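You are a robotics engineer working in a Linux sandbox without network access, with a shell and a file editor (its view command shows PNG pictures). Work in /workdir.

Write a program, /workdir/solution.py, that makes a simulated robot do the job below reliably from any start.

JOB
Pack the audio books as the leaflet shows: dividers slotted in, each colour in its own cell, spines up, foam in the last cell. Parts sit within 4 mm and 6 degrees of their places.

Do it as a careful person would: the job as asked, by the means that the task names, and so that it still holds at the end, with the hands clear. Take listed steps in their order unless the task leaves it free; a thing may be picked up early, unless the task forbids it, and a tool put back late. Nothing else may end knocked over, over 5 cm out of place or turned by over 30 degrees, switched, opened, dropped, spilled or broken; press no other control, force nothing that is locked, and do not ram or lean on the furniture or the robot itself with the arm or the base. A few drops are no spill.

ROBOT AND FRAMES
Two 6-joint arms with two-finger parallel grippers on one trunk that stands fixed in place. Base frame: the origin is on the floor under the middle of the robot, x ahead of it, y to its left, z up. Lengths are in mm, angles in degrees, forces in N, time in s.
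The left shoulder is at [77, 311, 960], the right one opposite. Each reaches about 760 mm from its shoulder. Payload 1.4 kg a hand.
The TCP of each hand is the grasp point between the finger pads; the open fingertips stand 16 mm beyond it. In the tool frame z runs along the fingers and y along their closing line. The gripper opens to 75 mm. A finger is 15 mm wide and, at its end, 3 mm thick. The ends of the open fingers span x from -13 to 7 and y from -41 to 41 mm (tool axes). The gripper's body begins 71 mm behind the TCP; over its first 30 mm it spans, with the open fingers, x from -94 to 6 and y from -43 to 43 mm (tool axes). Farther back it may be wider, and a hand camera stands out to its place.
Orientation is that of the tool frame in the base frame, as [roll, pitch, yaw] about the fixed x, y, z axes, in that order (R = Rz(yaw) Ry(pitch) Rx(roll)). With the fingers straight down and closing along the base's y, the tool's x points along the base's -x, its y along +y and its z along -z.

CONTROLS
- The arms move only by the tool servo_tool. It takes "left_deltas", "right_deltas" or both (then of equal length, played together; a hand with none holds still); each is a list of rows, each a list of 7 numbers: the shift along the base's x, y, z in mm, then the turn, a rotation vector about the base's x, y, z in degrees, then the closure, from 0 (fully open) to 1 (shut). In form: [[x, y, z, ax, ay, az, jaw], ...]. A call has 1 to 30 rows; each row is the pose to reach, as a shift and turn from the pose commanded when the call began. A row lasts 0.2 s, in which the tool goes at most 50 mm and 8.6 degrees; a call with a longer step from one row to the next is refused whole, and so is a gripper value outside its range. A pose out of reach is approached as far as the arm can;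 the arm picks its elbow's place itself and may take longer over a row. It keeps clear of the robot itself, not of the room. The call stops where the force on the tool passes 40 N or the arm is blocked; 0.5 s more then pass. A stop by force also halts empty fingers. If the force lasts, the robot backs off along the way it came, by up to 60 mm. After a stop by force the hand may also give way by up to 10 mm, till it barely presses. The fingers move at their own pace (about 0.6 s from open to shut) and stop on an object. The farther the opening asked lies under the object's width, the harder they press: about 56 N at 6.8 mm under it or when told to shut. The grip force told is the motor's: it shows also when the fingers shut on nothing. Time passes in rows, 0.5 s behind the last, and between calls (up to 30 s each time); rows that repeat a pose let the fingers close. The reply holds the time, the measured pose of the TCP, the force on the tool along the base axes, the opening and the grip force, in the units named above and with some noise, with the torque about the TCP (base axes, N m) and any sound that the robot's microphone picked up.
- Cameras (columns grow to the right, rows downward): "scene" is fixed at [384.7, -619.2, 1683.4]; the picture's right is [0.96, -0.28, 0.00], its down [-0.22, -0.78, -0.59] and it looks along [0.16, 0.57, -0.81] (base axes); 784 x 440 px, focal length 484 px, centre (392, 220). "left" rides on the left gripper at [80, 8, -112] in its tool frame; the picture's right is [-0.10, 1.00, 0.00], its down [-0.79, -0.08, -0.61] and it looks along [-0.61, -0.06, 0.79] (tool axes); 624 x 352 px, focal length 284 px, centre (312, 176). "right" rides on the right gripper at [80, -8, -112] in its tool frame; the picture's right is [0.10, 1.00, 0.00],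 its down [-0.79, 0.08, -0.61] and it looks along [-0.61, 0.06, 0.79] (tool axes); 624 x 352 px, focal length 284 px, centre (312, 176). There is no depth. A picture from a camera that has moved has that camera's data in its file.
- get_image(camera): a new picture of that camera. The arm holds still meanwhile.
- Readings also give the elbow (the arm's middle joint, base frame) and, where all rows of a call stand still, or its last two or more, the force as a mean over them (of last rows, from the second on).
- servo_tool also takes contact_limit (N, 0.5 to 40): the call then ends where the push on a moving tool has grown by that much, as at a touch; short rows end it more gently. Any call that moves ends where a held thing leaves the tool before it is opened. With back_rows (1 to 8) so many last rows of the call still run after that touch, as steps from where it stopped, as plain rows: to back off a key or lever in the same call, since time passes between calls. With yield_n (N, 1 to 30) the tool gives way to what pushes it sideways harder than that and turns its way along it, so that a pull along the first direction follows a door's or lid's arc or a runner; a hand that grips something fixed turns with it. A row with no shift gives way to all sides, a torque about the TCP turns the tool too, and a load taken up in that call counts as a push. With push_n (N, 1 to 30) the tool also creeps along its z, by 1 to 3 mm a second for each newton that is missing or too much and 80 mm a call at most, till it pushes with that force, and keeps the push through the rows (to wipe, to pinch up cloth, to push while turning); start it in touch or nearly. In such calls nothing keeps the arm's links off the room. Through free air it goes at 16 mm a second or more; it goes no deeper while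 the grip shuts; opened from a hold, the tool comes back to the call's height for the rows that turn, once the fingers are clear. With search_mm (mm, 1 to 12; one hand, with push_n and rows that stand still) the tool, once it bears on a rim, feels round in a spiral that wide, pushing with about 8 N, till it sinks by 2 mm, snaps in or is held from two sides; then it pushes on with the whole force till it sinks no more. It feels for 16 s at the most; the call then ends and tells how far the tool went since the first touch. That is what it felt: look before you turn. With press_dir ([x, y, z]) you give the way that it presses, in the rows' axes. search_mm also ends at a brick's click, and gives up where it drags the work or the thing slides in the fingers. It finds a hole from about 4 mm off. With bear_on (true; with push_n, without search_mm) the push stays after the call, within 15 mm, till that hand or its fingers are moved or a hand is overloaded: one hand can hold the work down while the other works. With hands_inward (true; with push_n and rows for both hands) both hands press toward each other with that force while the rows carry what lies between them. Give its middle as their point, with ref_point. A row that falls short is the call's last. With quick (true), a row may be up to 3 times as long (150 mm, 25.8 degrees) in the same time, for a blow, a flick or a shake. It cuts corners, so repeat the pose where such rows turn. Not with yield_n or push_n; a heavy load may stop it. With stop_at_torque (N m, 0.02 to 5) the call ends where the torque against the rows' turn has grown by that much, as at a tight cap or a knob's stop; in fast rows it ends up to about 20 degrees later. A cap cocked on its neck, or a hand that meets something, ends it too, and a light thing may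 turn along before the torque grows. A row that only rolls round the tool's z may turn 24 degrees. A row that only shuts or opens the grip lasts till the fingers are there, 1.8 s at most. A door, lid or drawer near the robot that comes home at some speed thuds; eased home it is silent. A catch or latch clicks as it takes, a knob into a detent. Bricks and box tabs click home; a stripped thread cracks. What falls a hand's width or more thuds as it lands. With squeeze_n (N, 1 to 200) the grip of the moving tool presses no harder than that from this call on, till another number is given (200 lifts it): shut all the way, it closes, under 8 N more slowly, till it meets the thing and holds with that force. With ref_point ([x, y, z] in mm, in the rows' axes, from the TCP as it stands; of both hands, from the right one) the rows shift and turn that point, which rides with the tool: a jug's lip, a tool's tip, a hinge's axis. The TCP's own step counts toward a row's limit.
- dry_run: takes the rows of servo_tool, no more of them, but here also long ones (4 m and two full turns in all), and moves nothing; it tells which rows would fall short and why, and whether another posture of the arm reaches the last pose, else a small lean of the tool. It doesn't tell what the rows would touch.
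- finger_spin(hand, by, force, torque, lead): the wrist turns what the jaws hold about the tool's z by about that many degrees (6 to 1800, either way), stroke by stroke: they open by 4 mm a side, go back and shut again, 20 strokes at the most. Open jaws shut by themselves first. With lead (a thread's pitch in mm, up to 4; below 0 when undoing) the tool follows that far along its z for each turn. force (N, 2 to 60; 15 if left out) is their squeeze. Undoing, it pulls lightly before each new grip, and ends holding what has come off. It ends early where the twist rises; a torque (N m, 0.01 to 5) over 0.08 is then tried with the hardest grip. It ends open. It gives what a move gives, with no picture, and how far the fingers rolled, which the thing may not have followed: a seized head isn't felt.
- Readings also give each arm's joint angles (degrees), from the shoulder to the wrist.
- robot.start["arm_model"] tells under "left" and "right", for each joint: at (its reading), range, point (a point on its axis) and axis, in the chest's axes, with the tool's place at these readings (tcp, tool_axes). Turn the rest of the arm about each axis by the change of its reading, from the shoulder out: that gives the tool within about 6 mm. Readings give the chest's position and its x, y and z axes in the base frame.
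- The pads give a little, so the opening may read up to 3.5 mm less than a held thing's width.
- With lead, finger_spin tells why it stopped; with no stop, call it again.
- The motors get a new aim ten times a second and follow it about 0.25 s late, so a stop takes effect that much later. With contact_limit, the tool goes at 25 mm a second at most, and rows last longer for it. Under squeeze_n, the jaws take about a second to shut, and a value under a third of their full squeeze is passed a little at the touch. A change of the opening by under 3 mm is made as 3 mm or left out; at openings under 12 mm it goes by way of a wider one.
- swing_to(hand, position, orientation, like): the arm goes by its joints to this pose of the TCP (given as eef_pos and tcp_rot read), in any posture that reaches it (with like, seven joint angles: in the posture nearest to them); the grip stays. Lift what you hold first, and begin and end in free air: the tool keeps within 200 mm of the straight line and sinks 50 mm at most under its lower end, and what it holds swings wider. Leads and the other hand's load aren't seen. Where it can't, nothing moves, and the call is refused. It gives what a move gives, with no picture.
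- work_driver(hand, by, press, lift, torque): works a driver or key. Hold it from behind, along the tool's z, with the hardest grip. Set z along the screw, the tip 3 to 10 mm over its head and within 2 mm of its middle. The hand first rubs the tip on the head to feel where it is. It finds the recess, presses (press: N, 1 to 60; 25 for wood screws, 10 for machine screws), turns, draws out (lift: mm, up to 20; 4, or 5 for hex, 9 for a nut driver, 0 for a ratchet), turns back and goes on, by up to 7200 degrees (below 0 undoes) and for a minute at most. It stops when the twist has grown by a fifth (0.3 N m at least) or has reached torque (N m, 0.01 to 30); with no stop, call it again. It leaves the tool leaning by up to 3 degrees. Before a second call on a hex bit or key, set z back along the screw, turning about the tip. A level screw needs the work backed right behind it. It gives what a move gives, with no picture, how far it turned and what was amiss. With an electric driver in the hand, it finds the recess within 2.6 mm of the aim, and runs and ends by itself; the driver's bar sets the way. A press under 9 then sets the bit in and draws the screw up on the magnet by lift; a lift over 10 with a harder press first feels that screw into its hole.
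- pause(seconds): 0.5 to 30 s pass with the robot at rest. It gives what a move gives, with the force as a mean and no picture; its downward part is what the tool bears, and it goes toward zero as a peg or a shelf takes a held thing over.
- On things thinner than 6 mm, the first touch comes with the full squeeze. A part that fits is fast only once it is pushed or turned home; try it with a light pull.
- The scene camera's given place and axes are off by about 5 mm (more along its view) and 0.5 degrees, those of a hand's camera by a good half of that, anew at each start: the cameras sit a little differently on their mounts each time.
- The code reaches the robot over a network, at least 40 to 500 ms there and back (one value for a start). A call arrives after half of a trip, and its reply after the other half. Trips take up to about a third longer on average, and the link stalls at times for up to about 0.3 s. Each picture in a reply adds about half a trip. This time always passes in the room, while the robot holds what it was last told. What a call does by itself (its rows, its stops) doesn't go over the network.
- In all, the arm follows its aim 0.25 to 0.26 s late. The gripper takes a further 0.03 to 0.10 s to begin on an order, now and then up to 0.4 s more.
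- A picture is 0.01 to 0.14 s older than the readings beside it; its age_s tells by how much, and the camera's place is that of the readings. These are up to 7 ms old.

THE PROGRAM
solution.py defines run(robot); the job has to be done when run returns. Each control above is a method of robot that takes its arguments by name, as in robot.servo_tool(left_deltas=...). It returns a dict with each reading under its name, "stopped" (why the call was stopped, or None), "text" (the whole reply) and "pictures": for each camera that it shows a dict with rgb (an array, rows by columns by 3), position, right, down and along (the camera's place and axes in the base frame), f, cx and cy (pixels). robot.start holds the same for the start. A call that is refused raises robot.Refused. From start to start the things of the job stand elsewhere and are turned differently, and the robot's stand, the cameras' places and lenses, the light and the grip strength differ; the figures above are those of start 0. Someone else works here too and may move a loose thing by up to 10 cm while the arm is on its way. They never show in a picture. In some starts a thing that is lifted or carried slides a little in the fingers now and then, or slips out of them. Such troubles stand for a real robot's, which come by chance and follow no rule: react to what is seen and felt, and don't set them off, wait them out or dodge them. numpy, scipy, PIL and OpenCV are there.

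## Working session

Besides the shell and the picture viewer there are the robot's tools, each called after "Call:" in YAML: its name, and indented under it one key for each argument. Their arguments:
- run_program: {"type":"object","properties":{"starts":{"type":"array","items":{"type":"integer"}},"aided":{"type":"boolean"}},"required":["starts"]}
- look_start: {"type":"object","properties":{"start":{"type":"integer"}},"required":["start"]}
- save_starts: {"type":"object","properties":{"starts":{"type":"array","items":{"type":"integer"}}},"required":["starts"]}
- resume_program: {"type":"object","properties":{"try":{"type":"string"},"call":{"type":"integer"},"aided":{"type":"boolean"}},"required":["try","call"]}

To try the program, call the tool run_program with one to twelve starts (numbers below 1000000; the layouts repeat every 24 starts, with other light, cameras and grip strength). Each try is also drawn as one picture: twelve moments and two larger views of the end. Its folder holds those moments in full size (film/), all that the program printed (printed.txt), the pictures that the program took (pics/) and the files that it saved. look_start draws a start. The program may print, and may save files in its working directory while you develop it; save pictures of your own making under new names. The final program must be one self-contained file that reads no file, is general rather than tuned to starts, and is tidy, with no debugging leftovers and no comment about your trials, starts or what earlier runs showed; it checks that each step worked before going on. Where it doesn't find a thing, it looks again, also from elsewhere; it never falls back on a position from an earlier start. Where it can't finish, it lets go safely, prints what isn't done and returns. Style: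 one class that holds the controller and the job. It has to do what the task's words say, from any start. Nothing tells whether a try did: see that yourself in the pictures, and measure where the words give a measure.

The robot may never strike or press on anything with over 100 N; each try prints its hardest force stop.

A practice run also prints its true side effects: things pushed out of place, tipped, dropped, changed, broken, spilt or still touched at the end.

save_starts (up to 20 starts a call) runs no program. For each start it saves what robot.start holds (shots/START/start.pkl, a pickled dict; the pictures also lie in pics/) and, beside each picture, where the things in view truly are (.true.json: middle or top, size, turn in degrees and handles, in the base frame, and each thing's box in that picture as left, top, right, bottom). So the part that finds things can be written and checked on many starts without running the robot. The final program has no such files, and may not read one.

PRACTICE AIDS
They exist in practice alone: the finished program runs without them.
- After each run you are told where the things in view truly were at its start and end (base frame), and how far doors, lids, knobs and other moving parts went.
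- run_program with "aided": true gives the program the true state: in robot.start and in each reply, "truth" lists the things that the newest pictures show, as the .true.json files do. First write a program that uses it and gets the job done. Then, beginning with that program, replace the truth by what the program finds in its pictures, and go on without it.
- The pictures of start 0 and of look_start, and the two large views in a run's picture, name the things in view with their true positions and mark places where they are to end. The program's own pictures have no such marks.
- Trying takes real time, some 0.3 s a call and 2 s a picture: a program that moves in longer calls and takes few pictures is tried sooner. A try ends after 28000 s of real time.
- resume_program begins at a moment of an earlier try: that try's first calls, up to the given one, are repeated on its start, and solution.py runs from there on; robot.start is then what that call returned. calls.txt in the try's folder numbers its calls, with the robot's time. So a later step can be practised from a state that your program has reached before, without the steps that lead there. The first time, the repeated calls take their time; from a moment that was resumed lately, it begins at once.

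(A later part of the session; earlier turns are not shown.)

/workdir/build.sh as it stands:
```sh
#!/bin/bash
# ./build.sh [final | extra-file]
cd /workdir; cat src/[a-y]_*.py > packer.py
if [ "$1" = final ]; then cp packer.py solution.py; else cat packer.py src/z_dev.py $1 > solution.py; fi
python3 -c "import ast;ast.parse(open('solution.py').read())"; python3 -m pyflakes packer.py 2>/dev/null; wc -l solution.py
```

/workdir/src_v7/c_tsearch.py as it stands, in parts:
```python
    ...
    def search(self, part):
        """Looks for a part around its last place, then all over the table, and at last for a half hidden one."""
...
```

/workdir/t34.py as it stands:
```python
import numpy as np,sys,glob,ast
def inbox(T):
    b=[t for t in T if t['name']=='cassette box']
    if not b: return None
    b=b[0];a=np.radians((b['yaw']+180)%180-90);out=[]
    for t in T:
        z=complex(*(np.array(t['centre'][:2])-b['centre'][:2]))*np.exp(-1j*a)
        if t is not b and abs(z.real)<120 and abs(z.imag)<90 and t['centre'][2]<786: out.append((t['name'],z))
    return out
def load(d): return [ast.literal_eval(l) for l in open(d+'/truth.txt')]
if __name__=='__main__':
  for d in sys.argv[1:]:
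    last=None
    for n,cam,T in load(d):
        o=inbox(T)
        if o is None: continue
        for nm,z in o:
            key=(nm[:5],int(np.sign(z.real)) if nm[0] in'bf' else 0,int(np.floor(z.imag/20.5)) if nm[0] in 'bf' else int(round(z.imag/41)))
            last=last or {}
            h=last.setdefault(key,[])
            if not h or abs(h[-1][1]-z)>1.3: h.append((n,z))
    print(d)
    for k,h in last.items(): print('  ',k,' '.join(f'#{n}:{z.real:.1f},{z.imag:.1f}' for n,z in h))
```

View /workdir/v/m.png

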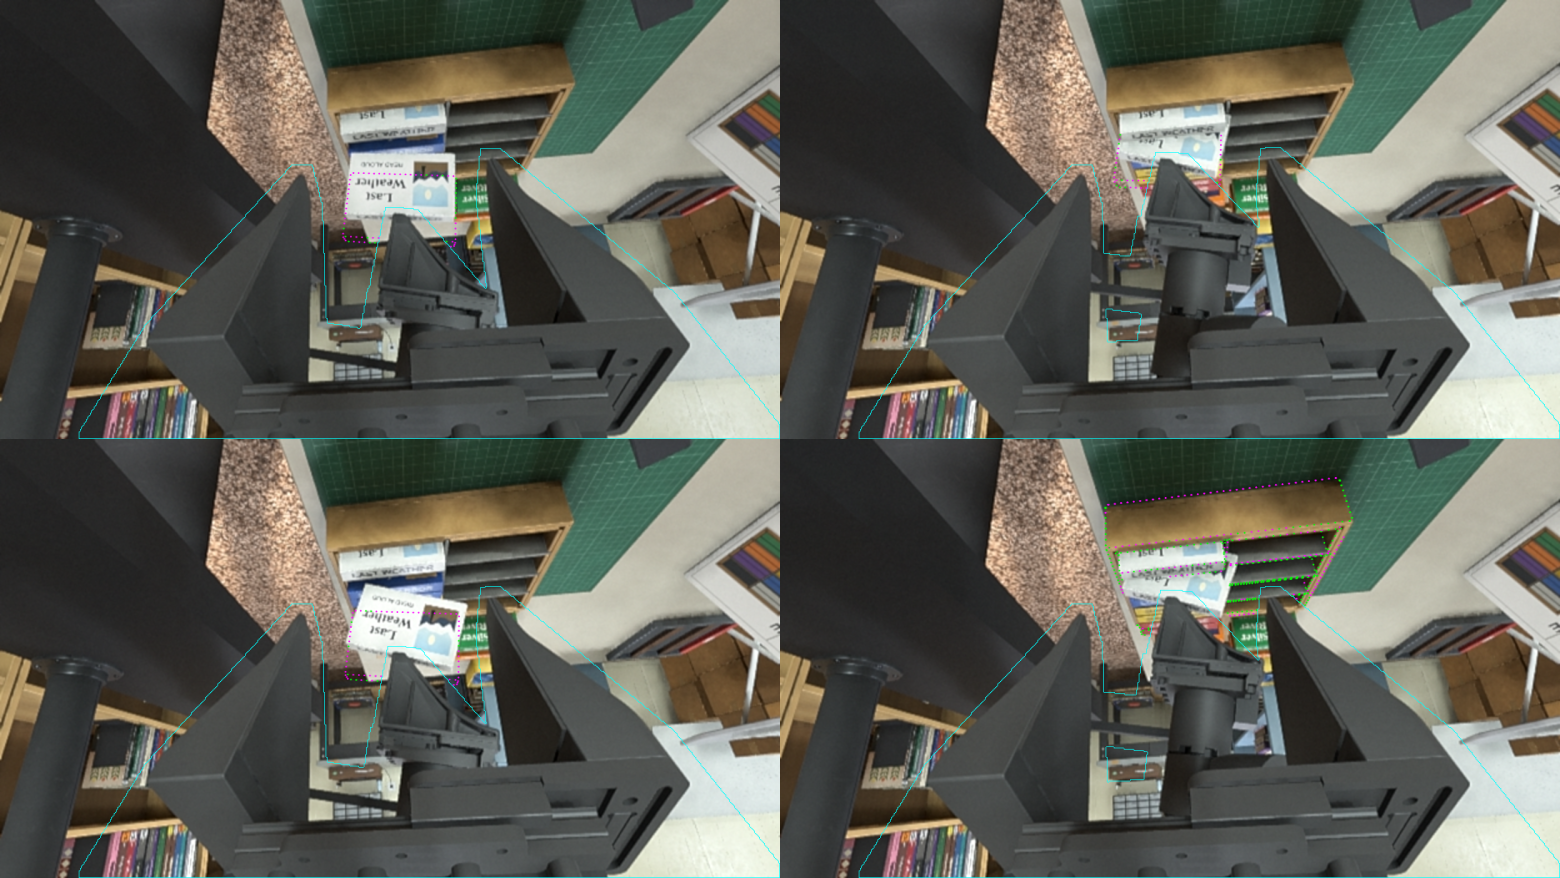

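```bash
cd /workdir && ./build.sh >/dev/null; cat > t39.py <<'EOF'
import sys,re,glob,os,numpy as np
from t34 import load
np.set_printoptions(precision=1,suppress=True,linewidth=180)
def cases(d):
    L=open(d+'/log.txt').read().split('\n');T={n:t for n,c,t in load(d)} if os.path.exists(d+'/truth.txt') else {};out=[]
    for i,x in enumerate(L):
        if x.startswith('   seen'):
            j=i-1;F=[]
            while L[j].startswith('      fit') and re.search(r'(cassette|foam|comb|cross)x1',L[j]): F.insert(0,L[j].split());j-=1
            f=[np.array(list(map(float,s.split()))) for s in re.findall(r'\[(.*?)\]',x)];n=int(x.split('#')[1])
            if F: out.append((F,f,n,T.get(n)))
    return out
def truth(T,kind):
    b=[t for t in T if t['name']=='cassette box'][0];a=np.radians((b['yaw']+180)%180-90)
    p=max([t for t in T if {'cass':'boxed','foam':'foam','cros':'cross','comb':'comb'}[kind[:4]] in t['name']],key=lambda t:t['centre'][2])
    z=complex(*(np.array(p['centre'][:2])-b['centre'][:2]))*np.exp(-1j*a);return np.array([z.real,z.imag,p['centre'][2]-740]),p['tilt']
if __name__=='__main__':
  tot=0;low=0
  for d in sys.argv[1:]:
    for F,f,n,T in cases(d):
        first=f[0][2]>(72 if F[0][5][:4] in('comb','cros') else 90)
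        if not first: continue
        tot+=1;ms=[(x[4][0],float(x[6][2:])) for x in F];err=''
        h={'cass':35,'foam':34}.get(F[0][5][:4],24)
        if T:
            try:
                t,tl=truth(T,F[0][5]);ax=(f[1]-f[0])/np.linalg.norm(f[1]-f[0]);up=np.array([0,0,1])-ax*ax[2];c=(f[0]+f[1])/2+h*up
                if t[2]>75: err=c-t
            except Exception: pass
        if len(F)>2 or not ms[-1][1]>=0.38 or (len(err) and np.abs(err).max()>3.5): low+=1;print(d[5:],n,F[0][5],F[0][1],ms,f[2][[0,2,4]],err)
  print(tot,low)
EOF
python3 t39.py runs/04[0-4]_start4* | cut -c1-190
```

```text
040_start420 62 combx1 50 [('l', nan), ('l', nan), ('r', 0.75)] [-63.   40.3 172.4] 
040_start420 89 crossx1 77 [('l', nan), ('l', nan), ('r', 0.69)] [-68.1  44.8 171.8] 
040_start420 304 cassettex1 270 [('r', nan), ('r', nan), ('l', 0.69)] [-12.1  70.8 161.8] 
040_start420 314 cassettex1 280 [('r', nan), ('r', nan), ('l', 0.65)] [-12.7  70.2 161. ] 
040_start420 365 cassettex1 331 [('r', nan), ('r', nan), ('l', 0.68)] [ -5.2  68.6 167.6] 
040_start420 416 cassettex1 381 [('r', 0.0), ('r', 0.0), ('l', 0.81)] [ -5.2  68.6 167.8] 
040_start420 441 cassettex1 408 [('r', nan), ('r', nan), ('l', 0.74)] [  1.2  69.4 175.4] 
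040_start420 538 foamx1 506 [('l', 0.42), ('r', 0.34), ('r', 0.45)] [-31.8  65.1 146.5] 
040_start421 106 crossx1 95 [('r', nan), ('r', nan), ('l', 0.65)] [-70.5  43.  172.7] 
040_start421 131 crossx1 122 [('r', nan), ('r', nan), ('l', 0.65)] [-68.4  47.2 172.6] 
040_start421 183 cassettex1 172 [('r', nan), ('r', nan), ('l', 0.78)] [  0.1  64.7 174.7] 
040_start421 232 cassettex1 222 [('r', nan), ('r', nan), ('l', 0.63)] [ -4.6  65.4 168.3] 
040_start421 283 cassettex1 272 [('r', nan), ('r', nan), ('l', 0.75)] [  0.1  65.5 175.1] 
040_start421 332 cassettex1 322 [('r', nan), ('r', nan), ('l', 0.77)] [ -5.6  65.5 168. ] 
040_start421 385 cassettex1 372 [('r', nan), ('r', nan), ('l', 0.68)] [-11.7  67.5 161.5] 
040_start421 411 cassettex1 399 [('r', nan), ('r', nan), ('l', 0.75)] [-12.1  69.8 161.3] 
040_start421 435 cassettex1 427 [('r', nan), ('r', nan), ('l', 0.76)] [ -8.6  71.6 162.3] 
040_start421 511 foamx1 501 [('l', 0.41), ('r', 0.37), ('r', 0.46)] [-10.4  70.2 161.7] 
040_start422 80 crossx1 72 [('l', 0.3), ('l', 0.58), ('r', 0.51)] [-55.3  43.9 172.4] 
040_start422 100 crossx1 91 [('l', nan), ('l', nan), ('r', 0.65)] [-63.2  43.9 172.5] 
040_start422 115 crossx1 111 [('l', nan), ('l', nan), ('r', 0.6)] [-64.1  44.5 172.5] 
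040_start422 129 crossx1 131 [('l', nan), ('l', nan), ('r', 0.61)] [-63.9  45.7 172.8] 
040_start422 158 crossx1 158 [('r', nan), ('r', nan), ('l', 0.71)] [-67.3  44.5 173.1] 
040_start422 186 crossx1 185 [('r', nan), ('r', nan), ('l', 0.75)] [-68.4  45.6 172.9] 
040_start422 236 cassettex1 235 [('r', nan), ('r', nan), ('l', 0.75)] [  3.   67.6 174.7] 
040_start422 292 cassettex1 287 [('r', nan), ('r', nan), ('l', 0.68)] [ -0.1  66.8 175.5] 
040_start422 316 cassettex1 316 [('l', 0.32), ('l', 0.9), ('r', 0.26), ('r', 0.65)] [ -4.3  67.4 174.4] 
040_start422 342 cassettex1 345 [('r', nan), ('r', nan), ('l', 0.85)] [ -1.6  68.4 175.1] 
040_start422 390 cassettex1 398 [('r', nan), ('r', nan), ('l', 0.77)] [ -0.2  66.7 175.1] 
040_start422 440 cassettex1 451 [('r', nan), ('r', nan), ('l', 0.87)] [ -3.3  65.  175.2] 
040_start422 454 cassettex1 461 [('r', nan), ('r', nan), ('l', 0.82)] [ -3.7  65.6 175.4] 
040_start422 479 cassettex1 490 [('r', nan), ('r', nan), ('l', 0.81)] [ -6.3  69.8 167.1] 
040_start422 503 cassettex1 518 [('r', nan), ('r', nan), ('l', 0.82)] [ -5.1  70.9 166.8] 
040_start422 550 cassettex1 569 [('l', 0.7), ('r', 0.36), ('r', 0.72)] [ -6.8  72.4 168.9] 
040_start422 563 cassettex1 584 [('l', 0.59), ('r', 0.25), ('r', 0.67)] [ -6.9  73.4 168.9] 
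040_start422 571 cassettex1 594 [('l', 0.84), ('r', 0.33), ('r', 0.74)] [ -6.5  72.9 169. ] 
040_start422 597 foamx1 618 [('l', 0.19), ('l', 0.27), ('r', 0.55)] [-33.3  61.8 147.6] 
040_start423 555 foamx1 468 [('l', 0.33), ('l', 0.46), ('r', 0.3), ('r', 0.45)] [-20.5  72.5 151.3] 
040_start424 51 combx1 48 [('l', nan), ('l', nan), ('r', 0.68)] [-65.3  46.6 172. ] 
040_start424 75 crossx1 75 [('l', nan), ('l', nan), ('r', 0.65)] [-68.7  45.4 171.4] 
040_start424 151 cassettex1 148 [('l', nan), ('l', nan), ('r', 0.55)] [ -6.   69.9 169. ] 
040_start424 208 cassettex1 198 [('l', nan), ('l', nan), ('r', 0.59)] [ -2.4  76.1 167.6] 
040_start424 391 cassettex1 345 [('l', nan), ('l', nan), ('r', 0.67)] [ -2.1  68.4 174.6] 
040_start424 507 cassettex1 449 [('l', nan), ('l', nan), ('r', 0.68)] [ -2.   67.4 175.5] 
040_start424 532 cassettex1 476 [('l', nan), ('l', nan), ('r', 0.66)] [ -2.4  69.9 176.3] 
040_start424 558 foamx1 503 [('l', 0.26), ('l', 0.27), ('r', 0.48)] [-40.2  63.8 136.9] 
040_start425 292 cassettex1 256 [('l', 0.76), ('r', 0.3), ('r', 0.84)] [ -0.9  77.2 176.2] 
040_start425 344 cassettex1 303 [('l', 0.77), ('r', 0.3), ('r', 0.84)] [-15.5  70.1 162. ] 
040_start425 557 foamx1 493 [('l', 0.25), ('l', 0.27), ('r', 0.51)] [-13.2  63.9 159.2] 
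040_start426 100 crossx1 95 [('r', nan), ('r', nan), ('l', 0.6)] [-68.7  48.7 173.6] 
040_start426 123 crossx1 122 [('r', nan), ('r', nan), ('l', 0.56)] [-69.3  46.4 171.9] 
040_start426 231 cassettex1 221 [('r', nan), ('r', nan), ('l', 0.54)] [-11.7  67.9 161.8] 
040_start426 281 cassettex1 271 [('r', nan), ('r', nan), ('l', 0.53)] [ -5.1  70.2 166.8] 
040_start426 332 cassettex1 324 [('r', nan), ('r', nan), ('l', 0.46)] [ -1.2  72.  173.8] 
040_start426 382 cassettex1 374 [('r', nan), ('r', nan), ('l', 0.63)] [ -3.3  67.6 174.9] 
040_start426 408 cassettex1 401 [('r', nan), ('r', nan), ('l', 0.59)] [ -5.   67.4 175.5] 
040_start426 436 cassettex1 428 [('r', nan), ('r', nan), ('l', 0.58)] [ -0.9  68.7 175.4] 
040_start426 510 foamx1 501 [('l', 0.09), ('l', 0.12), ('r', 0.5)] [-33.1  65.2 145.5] 
040_start427 53 combx1 48 [('l', nan), ('l', nan), ('r', 0.65)] [-63.4  44.  171.4] 
040_start427 78 crossx1 75 [('l', nan), ('l', nan), ('r', 0.69)] [-68.3  45.1 172. ] 
040_start427 154 cassettex1 148 [('l', nan), ('l', nan), ('r', 0.72)] [ -0.2  67.6 174.4] 
040_start427 206 cassettex1 198 [('l', nan), ('l', nan), ('r', 0.56)] [ -2.1  70.6 174. ] 
040_start427 258 cassettex1 248 [('l', nan), ('l', nan), ('r', 0.68)] [  1.   70.4 175. ] 
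040_start427 307 cassettex1 298 [('l', nan), ('l', nan), ('r', 0.43)] [  3.2  65.5 175.3] 
040_start427 357 cassettex1 349 [('l', nan), ('l', nan), ('r', 0.71)] [-11.9  71.1 162.4] 
040_start427 457 cassettex1 445 [('l', nan), ('l', nan), ('r', 0.72)] [ -2.1  70.  175.4] 
040_start427 482 cassettex1 473 [('l', nan), ('l', nan), ('r', 0.79)] [ -0.9  70.5 174.8] 
040_start428 50 combx1 48 [('l', nan), ('l', nan), ('r', 0.63)] [-64.4  43.6 171.7] 
040_start428 74 crossx1 75 [('l', nan), ('l', nan), ('r', 0.65)] [-68.8  43.5 171.2] 
040_start428 98 crossx1 102 [('r', nan), ('r', nan), ('l', 0.74)] [-67.8  44.9 169.1] 
040_start428 125 crossx1 129 [('r', nan), ('r', nan), ('l', 0.72)] [-68.1  45.3 172.9] 
040_start428 288 cassettex1 278 [('r', nan), ('r', nan), ('l', 0.77)] [-22.   73.7 155. ] 
040_start428 342 cassettex1 328 [('r', nan), ('r', nan), ('l', 0.84)] [-10.9  73.  161.6] 
040_start428 424 cassettex1 392 [('r', nan), ('r', nan), ('l', 0.88)] [ -9.7  68.1 162.1] 
040_start428 459 cassettex1 419 [('r', nan), ('r', nan), ('l', 0.81)] [ -2.2  68.4 175.7] 
040_start428 486 cassettex1 446 [('r', nan), ('r', nan), ('l', 0.72)] [ -9.7  71.8 162. ] 
040_start428 581 foamx1 524 [('l', 0.54), ('r', 0.33), ('r', 0.49)] [  0.4  69.8 174. ] 
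040_start429 55 combx1 48 [('l', 0.0), ('l', 0.0), ('r', 0.74)] [-65.1  42.9 172.3] 
040_start429 80 crossx1 75 [('l', nan), ('l', nan), ('r', 0.77)] [-68.6  44.5 171.7] 
040_start429 372 cassettex1 336 [('l', nan), ('l', nan), ('r', 0.76)] [  1.   69.3 174.6] 
040_start429 479 cassettex1 432 [('l', nan), ('l', nan), ('r', 0.68)] [ -2.6  70.2 174.2] 
040_start429 502 cassettex1 458 [('l', nan), ('l', nan), ('r', 0.76)] [ -0.   71.3 174.9] 
040_start430 100 crossx1 95 [('r', nan), ('r', nan), ('l', 0.63)] [-67.3  46.3 173.2] 
040_start430 125 crossx1 122 [('r', nan), ('r', nan), ('l', 0.58)] [-67.7  46.5 172.6] 
040_start430 230 cassettex1 221 [('r', nan), ('r', nan), ('l', 0.62)] [-18.1  66.  156.2] 
040_start430 280 cassettex1 271 [('r', nan), ('r', nan), ('l', 0.66)] [ -9.9  71.  161.9] 
040_start430 337 cassettex1 322 [('r', nan), ('r', nan), ('l', 0.7)] [ -4.1  69.3 167.8] 
040_start430 390 cassettex1 372 [('r', nan), ('r', nan), ('l', 0.74)] [-10.2  66.8 161.9] 
040_start430 416 cassettex1 399 [('r', nan), ('r', nan), ('l', 0.69)] [ -0.9  67.4 175.8] 
040_start430 444 cassettex1 426 [('r', nan), ('r', nan), ('l', 0.62)] [ -3.1  66.3 168.3] 
040_start430 532 foamx1 499 [('l', 0.37), ('l', 0.38), ('r', 0.53)] [ -5.8  64.  168.5] 
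040_start431 562 foamx1 478 [('l', 0.27), ('l', 0.28), ('r', 0.47)] [  1.6  65.  175.6] 
042_start432 285 cassettex1 256 [('r', 0.84), ('l', 0.32), ('l', 0.64)] [ -3.2  75.2 167.8] 
042_start432 503 cassettex1 449 [('l', 0.71), ('r', 0.35), ('r', 0.84)] [ -2.1  75.2 175.7] 
042_start432 527 foamx1 473 [('l', 0.29), ('l', 0.33), ('r', 0.54)] [-33.7  58.9 146.5] 
042_start433 401 cassettex1 354 [('r', 0.8), ('l', 0.38), ('l', 0.57)] [ -9.7  67.5 162.1] 
042_start433 426 cassettex1 378 [('r', 0.69), ('l', 0.33), ('l', 0.6)] [ -9.9  67.2 161.5] 
042_start433 549 foamx1 477 [('l', 0.21), ('l', 0.39), ('r', 0.55)] [ -3.6  66.7 168.2] 
042_start434 92 crossx1 79 [('l', nan), ('l', nan), ('r', 0.6)] [-69.6  44.7 171.2] 
042_start434 118 crossx1 106 [('r', nan), ('r', nan), ('l', 0.74)] [-67.4  42.2 172.8] 
042_start434 144 crossx1 133 [('r', nan), ('r', nan), ('l', 0.66)] [-68.3  46.2 172.7] 
042_start434 202 cassettex1 183 [('r', nan), ('r', nan), ('l', 0.85)] [-43.4  67.2 142.4] 
042_start434 274 cassettex1 243 [('r', nan), ('r', nan), ('l', 0.7)] [-28.6  68.3 150.3] 
042_start434 325 cassettex1 293 [('r', nan), ('r', nan), ('l', 0.74)] [-20.1  68.6 156.1] 
042_start434 395 cassettex1 350 [('r', nan), ('r', nan), ('l', 0.84)] [-13.3  64.8 162.2] 
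042_start434 449 cassettex1 400 [('r', nan), ('r', nan), ('l', 0.78)] [-11.9  70.8 162.4] 
042_start434 480 cassettex1 429 [('r', nan), ('r', nan), ('l', 0.77)] [  0.7  69.  176.1] 
042_start434 505 cassettex1 456 [('r', nan), ('r', nan), ('l', 0.7)] [-11.3  70.  161.1] 
042_start434 532 cassettex1 483 [('l', 0.94), ('r', 0.35), ('r', 0.49)] [ -1.8  69.9 175.7] 
042_start434 579 foamx1 530 [('l', 0.42), ('r', 0.27), ('r', 0.47)] [ -3.8  58.4 174.1] 
042_start435 51 combx1 48 [('l', nan), ('l', nan), ('r', 0.74)] [-62.7  47.6 171.9] 
042_start435 65 combx1 68 [('l', nan), ('l', nan), ('r', 0.76)] [-62.6  48.4 172.1] 
042_start435 89 crossx1 95 [('l', nan), ('l', nan), ('r', 0.73)] [-70.2  45.9 172.2] 
042_start435 113 crossx1 122 [('r', nan), ('r', nan), ('l', 0.49)] [-68.2  44.8 173. ] 
042_start435 137 crossx1 149 [('r', nan), ('r', nan), ('l', 0.53)] [-69.3  45.9 172.3] 
042_start435 164 cassettex1 176 [('l', nan), ('l', nan), ('r', 0.65)] [-10.1  69.1 162.4] 
042_start435 220 cassettex1 227 [('l', nan), ('l', nan), ('r', 0.6)] [-19.3  71.1 155.9] 
042_start435 271 cassettex1 277 [('l', nan), ('l', nan), ('r', 0.69)] [-29.2  71.  150.6] 
042_start435 397 cassettex1 380 [('l', nan), ('l', nan), ('r', 0.74)] [ -1.7  70.7 174.8] 
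042_start435 508 cassettex1 481 [('l', nan), ('l', nan), ('r', 0.76)] [ -0.3  64.3 174.8] 
042_start435 531 cassettex1 508 [('l', nan), ('l', nan), ('r', 0.7)] [ -1.9  65.5 176.2] 
042_start435 557 foamx1 535 [('r', 0.6), ('l', 0.31), ('l', 0.49)] [-36.1  55.4 135. ] 
042_start436 79 crossx1 72 [('l', nan), ('l', nan), ('r', 0.72)] [-68.7  44.7 172.2] 
042_start436 105 crossx1 99 [('r', nan), ('r', nan), ('l', 0.7)] [-70.   43.8 172.2] 
042_start436 130 crossx1 126 [('r', nan), ('r', nan), ('l', 0.65)] [-66.9  48.6 173.1] 
042_start436 199 cassettex1 183 [('r', nan), ('r', nan), ('l', 0.84)] [-30.9  70.2 151. ] 
042_start436 250 cassettex1 233 [('r', nan), ('r', nan), ('l', 0.62)] [-19.   66.9 155.7] 
042_start436 303 cassettex1 283 [('r', nan), ('r', nan), ('l', 0.64)] [-12.4  68.9 162. ] 
042_start436 353 cassettex1 333 [('r', nan), ('r', nan), ('l', 0.76)] [ -4.3  70.6 168.2] 
042_start436 502 cassettex1 483 [('l', 0.64), ('r', 0.35), ('r', 0.59)] [  0.   76.4 176.8] 
042_start436 526 foamx1 507 [('l', 0.26), ('l', 0.34), ('r', 0.43)] [ -4.8  64.2 167.7] 
042_start437 99 crossx1 77 [('l', nan), ('l', nan), ('r', 0.77)] [-68.   46.4 172.2] 
042_start437 554 foamx1 482 [('l', 0.22), ('l', 0.47), ('r', 0.21), ('r', 0.61)] [  0.3  68.4 175.6] 
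042_start438 53 combx1 48 [('l', nan), ('l', nan), ('r', 0.57)] [-62.   44.6 172.1] 
042_start438 79 crossx1 75 [('l', nan), ('l', nan), ('r', 0.62)] [-68.8  45.2 172.3] 
042_start438 155 cassettex1 149 [('l', nan), ('l', nan), ('r', 0.7)] [ -0.3  68.5 174.6] 
042_start438 195 cassettex1 183 [('r', 0.82), ('l', 0.33), ('l', 0.66)] [-20.9  68.2 154.2] 
042_start438 222 cassettex1 208 [('l', nan), ('l', nan), ('r', 0.53)] [ -3.5  68.8 168.6] 
042_start438 276 cassettex1 258 [('l', nan), ('l', nan), ('r', 0.58)] [-13.6  70.6 163.4] 
042_start438 327 cassettex1 308 [('l', nan), ('l', nan), ('r', 0.69)] [-18.4  69.3 155.2] 
042_start438 378 cassettex1 360 [('l', nan), ('l', nan), ('r', 0.68)] [ -1.6  70.3 174.7] 
042_start438 480 cassettex1 459 [('l', nan), ('l', nan), ('r', 0.63)] [ -2.5  67.8 175.8] 
042_start438 503 cassettex1 486 [('l', nan), ('l', nan), ('r', 0.66)] [ -1.1  69.4 174.8] 
042_start438 526 foamx1 513 [('l', 0.41), ('r', 0.36), ('r', 0.43)] [  0.8  69.9 174.8] 
042_start439 55 combx1 48 [('l', nan), ('l', nan), ('r', 0.78)] [-62.   47.5 172. ] 
042_start439 85 crossx1 75 [('l', nan), ('l', nan), ('r', 0.79)] [-67.9  45.6 171.9] 
042_start439 140 crossx1 128 [('r', 0.0), ('r', 0.74), ('l', 0.74)] [-70.   44.8 172.2] 
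042_start440 500 foamx1 466 [('l', 0.35), ('l', 0.35), ('r', 0.55)] [-32.7  69.2 145.6] 
042_start441 51 combx1 48 [('l', nan), ('l', nan), ('r', 0.77)] [-60.3  46.6 171.9] 
042_start441 75 crossx1 75 [('l', nan), ('l', nan), ('r', 0.73)] [-67.7  44.8 171.4] 
042_start441 99 crossx1 102 [('r', nan), ('r', nan), ('l', 0.72)] [-71.9  40.3 172.8] 
042_start441 123 crossx1 129 [('r', nan), ('r', nan), ('l', 0.69)] [-70.7  44.7 172.2] 
042_start441 147 cassettex1 156 [('l', nan), ('l', nan), ('r', 0.72)] [ -9.7  67.1 162.5] 
042_start441 197 cassettex1 206 [('l', nan), ('l', nan), ('r', 0.76)] [-11.3  69.8 162.2] 
042_start441 250 cassettex1 256 [('l', nan), ('l', nan), ('r', 0.72)] [  0.7  64.5 174.6] 
042_start441 300 cassettex1 306 [('l', nan), ('l', nan), ('r', 0.82)] [-14.2  63.5 161.8] 
042_start441 349 cassettex1 356 [('l', nan), ('l', nan), ('r', 0.82)] [-21.3  71.6 156. ] 
042_start441 461 cassettex1 452 [('l', nan), ('l', nan), ('r', 0.72)] [-11.1  71.6 162.1] 
042_start441 486 cassettex1 479 [('l', nan), ('l', nan), ('r', 0.82)] [-11.1  71.3 161.6] 
042_start442 581 foamx1 516 [('l', 0.3), ('l', 0.5), ('r', 0.15), ('r', 0.3)] [  -7.4   83.9 -179.8] 
042_start442 599 foamx1 528 [('l', 0.28), ('l', 0.5), ('r', 0.15), ('r', 0.46)] [  9.8  69.6 171.8] 
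042_start443 59 combx1 48 [('l', nan), ('l', nan), ('r', 0.72)] [-62.5  45.  172.1] 
042_start443 84 crossx1 75 [('l', nan), ('l', nan), ('r', 0.77)] [-69.4  43.2 171.4] 
042_start443 158 cassettex1 149 [('l', nan), ('l', nan), ('r', 0.67)] [ -0.2  69.  174.1] 
042_start443 184 cassettex1 176 [('l', nan), ('l', nan), ('r', 0.73)] [-18.7  66.8 155.8] 
042_start443 209 cassettex1 203 [('l', nan), ('l', nan), ('r', 0.71)] [ -0.1  69.8 174.7] 
042_start443 263 cassettex1 253 [('l', 0.0), ('l', 0.82), ('r', 0.76)] [ -6.7  74.3 167.3] 
042_start443 312 cassettex1 303 [('l', 0.0), ('l', 0.96), ('r', 0.76)] [-12.1  71.  160.8] 
042_start443 361 cassettex1 353 [('l', nan), ('l', nan), ('r', 0.78)] [ -1.1  70.4 174.2] 
042_start443 467 cassettex1 449 [('l', nan), ('l', nan), ('r', 0.7)] [ -3.6  68.7 174.7] 
042_start443 490 cassettex1 476 [('l', nan), ('l', nan), ('r', 0.74)] [ -1.   71.5 175.1] 
042_start443 514 foamx1 503 [('l', 0.29), ('l', 0.61), ('r', 0.5)] [  2.7  61.9 175.5] 
043_start444 209 cassettex1 188 [('l', 0.77), ('r', 0.51)] [ -4.5  75.  165.8] [-0.5 -0.4 -5.9]
043_start444 233 cassettex1 211 [('r', 0.68), ('l', 0.63)] [-19.2  69.2 156.4] [ 0.  -3.9 -1.2]
043_start444 503 foamx1 468 [('l', 0.32), ('l', 0.22), ('r', 0.35), ('r', 0.5)] [-31.9  58.2 146.2] 
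043_start445 507 foamx1 475 [('l', 0.34), ('l', 0.32), ('r', 0.56)] [-14.2  63.2 161.3] 
043_start446 137 crossx1 100 [('r', nan), ('r', nan), ('l', 0.56)] [-67.9  46.6 166.6] [-0.2 -0.2  0.9]
043_start446 163 crossx1 127 [('r', nan), ('r', nan), ('l', 0.72)] [-69.   44.6 172.3] [ 0.8 -0.1 -0. ]
043_start447 80 crossx1 74 [('l', nan), ('l', nan), ('r', 0.71)] [-68.6  47.6 171.8] [-0.2 -0.6  1.2]
043_start447 158 cassettex1 147 [('l', nan), ('l', nan), ('r', 0.7)] [ -6.   70.6 167.9] [ 1.   0.  -0.7]
043_start447 187 cassettex1 174 [('l', nan), ('l', nan), ('r', 0.71)] [-38.6  67.9 142.9] [ 0.3  1.  -0.8]
043_start447 213 cassettex1 201 [('l', nan), ('l', nan), ('r', 0.65)] [ -3.9  71.5 167.3] [ 1.   0.4 -0.4]
043_start447 283 cassettex1 258 [('l', nan), ('l', nan), ('r', 0.76)] [-14.8  69.9 161.8] [ 0.7  0.4 -0.4]
043_start447 340 cassettex1 308 [('l', nan), ('l', nan), ('r', 0.69)] [-19.4  69.7 154.8] [-1.2 -0.3  1.2]
043_start447 393 cassettex1 358 [('l', nan), ('l', nan), ('r', 0.73)] [ -3.8  70.  175.3] [ 0.9 -0.2  0.9]
043_start447 497 cassettex1 454 [('l', nan), ('l', nan), ('r', 0.7)] [ -3.1  65.1 175.3] 
043_start447 522 cassettex1 481 [('l', nan), ('l', nan), ('r', 0.68)] [ -0.5  70.6 175.3] 
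043_start447 549 foamx1 508 [('l', nan), ('l', nan), ('r', 0.34), ('r', 0.56)] [-21.6  64.  150.2] 
043_start448 81 crossx1 73 [('l', 0.0), ('l', 0.49), ('r', 0.61)] [-70.1  47.3 171.6] [1.  0.  0.5]
043_start448 120 crossx1 107 [('r', nan), ('r', nan), ('l', 0.58)] [-68.4  49.7 172.8] [ 0.7 -1.6 -0.3]
043_start448 143 crossx1 136 [('r', nan), ('r', nan), ('l', 0.74)] [-69.   46.4 172. ] [ 0.6 -0.4  0.1]
043_start448 186 cassettex1 170 [('l', nan), ('l', nan), ('r', 0.47)] [ -4.   61.8 169.8] [ 1.4 -1.7  0.4]
043_start448 245 cassettex1 223 [('l', nan), ('l', nan), ('r', 0.51)] [ -6.6  66.  170.7] [ 1.1 -1.1  0.1]
043_start448 305 cassettex1 274 [('l', nan), ('l', nan), ('r', 0.4)] [-10.5  67.4 163.6] [-0.3 -0.6  0.8]
043_start448 362 cassettex1 327 [('l', nan), ('l', nan), ('r', 0.49)] [-17.2  71.6 155.1] [ 0.1  1.1 -0.2]
043_start448 438 cassettex1 398 [('l', nan), ('l', nan), ('r', 0.56)] [  2.6  67.1 175.1] [ 0.3 -0.3  0.1]
043_start448 558 cassettex1 516 [('l', nan), ('l', nan), ('r', 0.46)] [ -2.3  71.  176.1] 
043_start448 582 cassettex1 543 [('l', nan), ('l', nan), ('r', 0.47)] [  1.5  72.6 176.1] 
043_start448 607 foamx1 570 [('l', nan), ('l', nan), ('r', 0.5)] [-35.9  57.8 137.5] 
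043_start449 53 combx1 48 [('l', nan), ('l', nan), ('r', 0.7)] [-62.   45.6 172.1] [ 0.4 -0.4  0.2]
043_start449 77 crossx1 75 [('l', nan), ('l', nan), ('r', 0.65)] [-68.3  44.9 171.6] [1.5 0.2 1.1]
043_start449 159 cassettex1 150 [('l', nan), ('l', nan), ('r', 0.67)] [-16.3  70.5 162.2] [ 1.3 -0.6  0.2]
043_start449 218 cassettex1 200 [('l', nan), ('l', nan), ('r', 0.62)] [-13.9  67.1 163.1] [0.9 0.2 0.4]
043_start449 272 cassettex1 250 [('l', nan), ('l', nan), ('r', 0.66)] [ -0.4  69.5 175.1] [2.  0.4 0.6]
043_start449 325 cassettex1 300 [('l', nan), ('l', nan), ('r', 0.79)] [-12.2  72.  161.5] [1.3 0.7 1.2]
043_start449 378 cassettex1 350 [('l', nan), ('l', nan), ('r', 0.73)] [-32.8  71.8 151.4] [ 1.9 -0.1  0.4]
043_start449 486 cassettex1 450 [('l', nan), ('l', nan), ('r', 0.69)] [-16.1  67.8 162.9] 
043_start449 510 cassettex1 477 [('l', nan), ('l', nan), ('r', 0.69)] [-22.2  70.1 156.5] 
043_start449 538 foamx1 504 [('l', nan), ('l', nan), ('r', 0.53)] [-11.2  64.9 162.4] 
043_start450 59 combx1 48 [('l', 0.6), ('r', 0.26), ('r', 0.84)] [-62.9  53.1 160.9] [-0.7  0.3  0.6]
043_start450 89 crossx1 73 [('l', nan), ('l', nan), ('r', 0.73)] [-70.   45.4 172.4] [0.  0.4 1.4]
043_start450 214 cassettex1 192 [('l', 0.63), ('r', 0.43)] [ -4.6  69.4 167.3] [-2.4  0.8  5.5]
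043_start450 521 foamx1 469 [('l', 0.26), ('l', 0.35), ('r', 0.5)] [-34.9  66.6 144.3] 
043_start451 85 crossx1 74 [('l', nan), ('l', nan), ('r', 0.74)] [-67.8  45.2 172.1] [-0.   1.2  0.9]
043_start451 109 crossx1 101 [('r', nan), ('r', nan), ('l', 0.73)] [-69.2  43.4 172.7] [-0.   2.   1.6]
043_start451 133 crossx1 128 [('r', nan), ('r', nan), ('l', 0.74)] [-68.4  46.8 172.9] [0.2 1.4 1.7]
043_start452 196 cassettex1 171 [('r', 0.69), ('l', 0.64)] [-34.6  67.2 145.2] [ 1.4 -3.6 -0.4]
043_start452 599 foamx1 500 [('l', 0.31), ('l', 0.32), ('r', 0.44)] [  1.8  67.2 175.1] 
043_start453 564 foamx1 470 [('l', 0.3), ('l', 0.38), ('r', 0.53)] [ -0.1  67.5 174.3] 
043_start454 99 crossx1 95 [('r', nan), ('r', nan), ('l', 0.59)] [-66.4  44.6 173.8] [-1.7  0.8  1.7]
043_start454 127 crossx1 122 [('r', nan), ('r', nan), ('l', 0.55)] [-68.3  47.7 172. ] [-1.   1.1  1.1]
043_start454 176 cassettex1 172 [('r', nan), ('r', nan), ('l', 0.7)] [-28.3  70.7 150.9] [-0.5 -1.1  0.5]
043_start454 232 cassettex1 222 [('r', nan), ('r', nan), ('l', 0.53)] [-18.9  70.5 154.5] [-0.7 -1.3  1.4]
043_start454 286 cassettex1 272 [('r', nan), ('r', nan), ('l', 0.51)] [-11.   70.7 162.6] [ 0.  -0.   0.4]
043_start454 338 cassettex1 322 [('r', nan), ('r', nan), ('l', 0.6)] [ -4.2  69.  165.8] [0.  0.4 0.1]
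043_start454 390 cassettex1 372 [('r', nan), ('r', nan), ('l', 0.66)] [-11.8  72.4 161.4] [-0.8 -1.7 -0.3]
043_start454 415 cassettex1 399 [('r', nan), ('r', nan), ('l', 0.61)] [  3.   67.4 175.1] [-1.1 -1.1  0.2]
043_start454 440 cassettex1 426 [('r', nan), ('r', nan), ('l', 0.57)] [ -3.9  69.8 168.3] 
043_start454 515 foamx1 499 [('l', 0.27), ('l', 0.3), ('r', 0.57)] [ -3.3  68.  168.7] 
043_start455 55 combx1 48 [('l', nan), ('l', nan), ('r', 0.7)] [-64.8  42.7 171.7] [-1.8 -3.5  1.8]
043_start455 80 crossx1 75 [('l', nan), ('l', nan), ('r', 0.72)] [-67.6  44.4 171.6] [-0.2 -0.8  1.8]
043_start455 115 crossx1 109 [('r', nan), ('r', nan), ('l', 0.79)] [-69.4  46.8 172.4] [0.3 0.3 0.2]
043_start455 138 crossx1 136 [('r', nan), ('r', nan), ('l', 0.78)] [-70.4  47.  171.9] [-0.7 -0.5  1. ]
043_start455 163 cassettex1 163 [('l', nan), ('l', nan), ('r', 0.63)] [-11.3  68.9 162.4] [-0.3 -0.5  0.8]
043_start455 216 cassettex1 213 [('l', nan), ('l', nan), ('r', 0.58)] [-11.7  70.2 161.9] [-0.6 -0.9  0.2]
043_start455 269 cassettex1 263 [('l', nan), ('l', nan), ('r', 0.69)] [-11.3  71.5 162.2] [-0.8  0.4  0.3]
043_start455 320 cassettex1 313 [('l', nan), ('l', nan), ('r', 0.7)] [-21.8  66.5 156.1] [-1.1  0.1  0.7]
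043_start455 388 cassettex1 370 [('l', nan), ('l', nan), ('r', 0.71)] [ -2.2  64.1 175.2] [ 0.3 -0.   1.8]
043_start455 494 cassettex1 466 [('l', nan), ('l', nan), ('r', 0.62)] [ -3.7  66.5 174.6] 
043_start455 519 cassettex1 493 [('l', nan), ('l', nan), ('r', 0.65)] [ -2.1  67.8 176. ] 
043_start455 560 foamx1 525 [('l', 0.47), ('r', 0.26), ('r', 0.52)] [ -0.8  70.  174.1] 
044_start456 507 foamx1 464 [('l', 0.41), ('r', 0.37), ('r', 0.52)] [-32.5  59.9 144.2] 
044_start457 80 crossx1 72 [('l', nan), ('l', nan), ('r', 0.74)] [-68.9  44.  171.6] [1.2 0.4 1.4]
044_start457 105 crossx1 99 [('r', nan), ('r', nan), ('l', 0.72)] [-67.9  43.7 172.9] [0.1 1.8 0.6]
044_start457 129 crossx1 126 [('r', nan), ('r', nan), ('l', 0.71)] [-67.3  44.2 172.5] [-0.8  1.5  1.8]
044_start458 109 crossx1 98 [('r', nan), ('r', nan), ('l', 0.79)] [-68.3  45.3 170.5] [-0.4  0.5  1.2]
044_start458 132 crossx1 125 [('r', nan), ('r', nan), ('l', 0.82)] [-68.1  45.7 169.5] [-1.   1.4  1.5]
044_start458 209 cassettex1 191 [('r', nan), ('r', nan), ('l', 0.83)] [-39.9  68.  142.2] [-0.4  0.3  0.2]
044_start458 264 cassettex1 241 [('r', nan), ('r', nan), ('l', 0.84)] [-26.9  66.2 150.6] [-0.3  0.2  0.1]
044_start458 316 cassettex1 291 [('r', nan), ('r', nan), ('l', 0.88)] [-19.7  64.5 156. ] [-0.5 -0.5  0.2]
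044_start458 377 cassettex1 347 [('r', nan), ('r', nan), ('l', 0.86)] [-10.   65.7 161.8] [-0.1  0.7  0.9]
044_start458 432 cassettex1 397 [('r', nan), ('r', nan), ('l', 0.88)] [-11.   72.4 160.5] [-0.8 -0.2 -0.3]
044_start458 471 cassettex1 424 [('r', nan), ('r', nan), ('l', 0.84)] [ -0.9  65.4 175.4] [-0.8  0.3  1.1]
044_start458 498 cassettex1 451 [('r', nan), ('r', nan), ('l', 0.85)] [-11.5  69.3 162.1] 
044_start458 596 foamx1 531 [('l', 0.42), ('r', 0.34), ('r', 0.5)] [  1.7  67.4 175.8] 
044_start458 607 foamx1 546 [('l', 0.29), ('l', 0.44), ('r', 0.26), ('r', 0.51)] [  0.3  69.6 174.5] 
044_start459 106 crossx1 96 [('r', 0.6), ('l', 0.32), ('l', 0.63)] [-70.9  48.7 158.8] [-0.9 -0.5  1.2]
044_start459 561 foamx1 497 [('r', 0.61), ('l', 0.34), ('l', 0.49)] [-35.7  57.1 133.9] 
044_start460 85 crossx1 72 [('l', nan), ('l', nan), ('r', 0.52)] [-69.6  51.  165.5] [-0.2  0.   2.2]
044_start460 112 crossx1 99 [('r', 0.74), ('l', 0.61)] [-75.2  45.6 170.2] [4.6 0.6 1.5]
044_start460 121 crossx1 107 [('r', 0.79), ('l', 0.6)] [-75.3  45.1 170.4] [4.8 0.5 1.1]
044_start460 130 crossx1 115 [('r', 0.79), ('l', 0.63)] [-75.4  45.3 170.3] [4.5 1.2 0.6]
044_start460 140 crossx1 123 [('r', 0.79), ('l', 0.64)] [-75.3  45.1 170.3] [5.2 1.3 1.7]
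044_start460 150 crossx1 131 [('r', 0.79), ('l', 0.71)] [-75.4  44.8 169.7] [5.  1.2 0.5]
044_start460 159 crossx1 139 [('r', 0.77), ('l', 0.61)] [-75.1  45.2 170.2] [4.2 1.7 1.2]
044_start460 168 crossx1 147 [('r', 0.77), ('l', 0.63)] [-75.   45.  170.3] [5.  2.1 1.4]
044_start460 177 crossx1 155 [('r', 0.77), ('l', 0.65)] [-75.2  44.9 170.3] [4.9 1.7 1.7]
044_start460 186 crossx1 163 [('r', 0.78), ('l', 0.56)] [-74.6  44.8 170.6] [4.2 1.9 1.7]
044_start460 195 crossx1 171 [('r', 0.77), ('l', 0.62)] [-74.9  44.8 170.1] [3.9 1.9 1.6]
044_start460 686 foamx1 582 [('l', 0.3), ('l', 0.36), ('r', 0.45)] [ -5.   68.4 167.1] 
044_start461 103 crossx1 95 [('r', nan), ('r', nan), ('l', 0.68)] [-66.9  46.  172.8] [-1.  -0.   0.3]
044_start461 128 crossx1 121 [('r', nan), ('r', nan), ('l', 0.68)] [-69.2  45.  171.7] [0.3 0.3 0.7]
044_start461 521 foamx1 470 [('l', 0.42), ('r', 0.37), ('r', 0.58)] [  0.4  67.3 174.9] 
044_start461 532 foamx1 485 [('l', 0.36), ('l', 0.35), ('r', 0.4)] [ -7.3  56.1 166.8] 
044_start461 544 foamx1 499 [('l', 0.22), ('l', 0.4), ('r', 0.37), ('r', 0.45)] [ -2.4  57.6 172. ] 
044_start462 159 cassettex1 142 [('l', nan), ('l', nan), ('r', 0.63)] [ -1.3  68.9 174.3] [ 1.2 -0.7 -1.1]
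044_start462 211 cassettex1 192 [('l', nan), ('l', nan), ('r', 0.5)] [ -3.2  71.1 167.7] [ 0.3  0.  -1.5]
044_start462 235 cassettex1 219 [('r', 0.65), ('l', 0.33), ('l', 0.5)] [ -9.3  69.1 163.1] [0.4 0.1 0.8]
044_start462 261 cassettex1 243 [('l', nan), ('l', nan), ('r', 0.57)] [-11.9  71.8 163.4] [ 0.  -0.3 -0.5]
044_start462 366 cassettex1 348 [('l', nan), ('l', nan), ('r', 0.72)] [  0.3  72.6 175.5] [ 1.4  1.8 -0.8]
044_start462 467 cassettex1 444 [('l', nan), ('l', nan), ('r', 0.63)] [ -0.7  69.4 175.5] 
044_start462 490 cassettex1 471 [('l', nan), ('l', nan), ('r', 0.7)] [ -0.1  70.7 175.8] 
044_start462 513 foamx1 498 [('l', 0.38), ('l', 0.51), ('r', 0.22), ('r', 0.45)] [ -2.4  68.1 175. ] 
044_start463 543 foamx1 468 [('l', 0.36), ('l', 0.37), ('r', 0.46)] [ -0.5  66.9 175.9] 
044_start464 102 crossx1 95 [('r', 0.68), ('l', 0.31), ('l', 0.53)] [-70.6  54.8 167.6] [-0.4 -0.7  0.1]
044_start464 230 cassettex1 211 [('r', 0.71), ('l', 0.36), ('l', 0.5)] [ -9.4  69.  162.4] [-0.6  0.2 -0.9]
044_start464 541 foamx1 486 [('l', 0.3), ('l', 0.33), ('r', 0.39)] [-26.6  65.3 151. ] 
044_start465 458 cassettex1 423 [('l', 0.6), ('r', 0.28), ('r', 0.5)] [-17.3  75.7 160.8] 
044_start465 510 foamx1 472 [('l', 0.28), ('l', 0.33), ('r', 0.41)] [-34.6  65.2 141.8] 
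044_start466 558 foamx1 469 [('l', 0.24), ('l', 0.48), ('r', 0.2), ('r', 0.58)] [  6.5  69.5 173.8] 
044_start475 106 crossx1 95 [('r', nan), ('r', nan), ('l', 0.66)] [-69.1  44.2 172.2] [ 0.8 -0.1  0.2]
044_start475 131 crossx1 122 [('r', nan), ('r', nan), ('l', 0.62)] [-69.4  47.2 172.7] [ 0.5 -0.1  1.1]
044_start475 350 cassettex1 317 [('r', 0.67), ('l', 0.26), ('l', 0.32)] [ -0.4  62.7 175. ] [-0.5 -1.7 24.6]
044_start475 359 cassettex1 327 [('r', 0.58), ('l', 0.15), ('l', 0.33)] [ -1.1  63.3 176.2] [-5.3 -1.9 21.1]
044_start475 370 cassettex1 337 [('r', 0.63), ('l', 0.18), ('l', 0.3)] [ -0.9  62.2 177. ] [-5.6 -1.5 22.5]
044_start475 385 cassettex1 352 [('r', 0.42), ('l', 0.13), ('l', 0.3)] [ -1.3  59.  177. ] [-17.5   0.9  24.8]
044_start475 538 cassettex1 454 [('r', 0.76), ('l', 0.36), ('l', 0.67)] [ -4.3  79.1 165.7] 
044_start475 622 cassettex1 530 [('r', 0.59), ('l', 0.14), ('l', 0.69)] [ 11.2  72.1 177. ] [ 0.4 -0.1  0.5]
044_start475 649 foamx1 554 [('l', 0.4), ('r', 0.3), ('r', 0.51)] [-12.7  69.2 161.9] 
946 299
```

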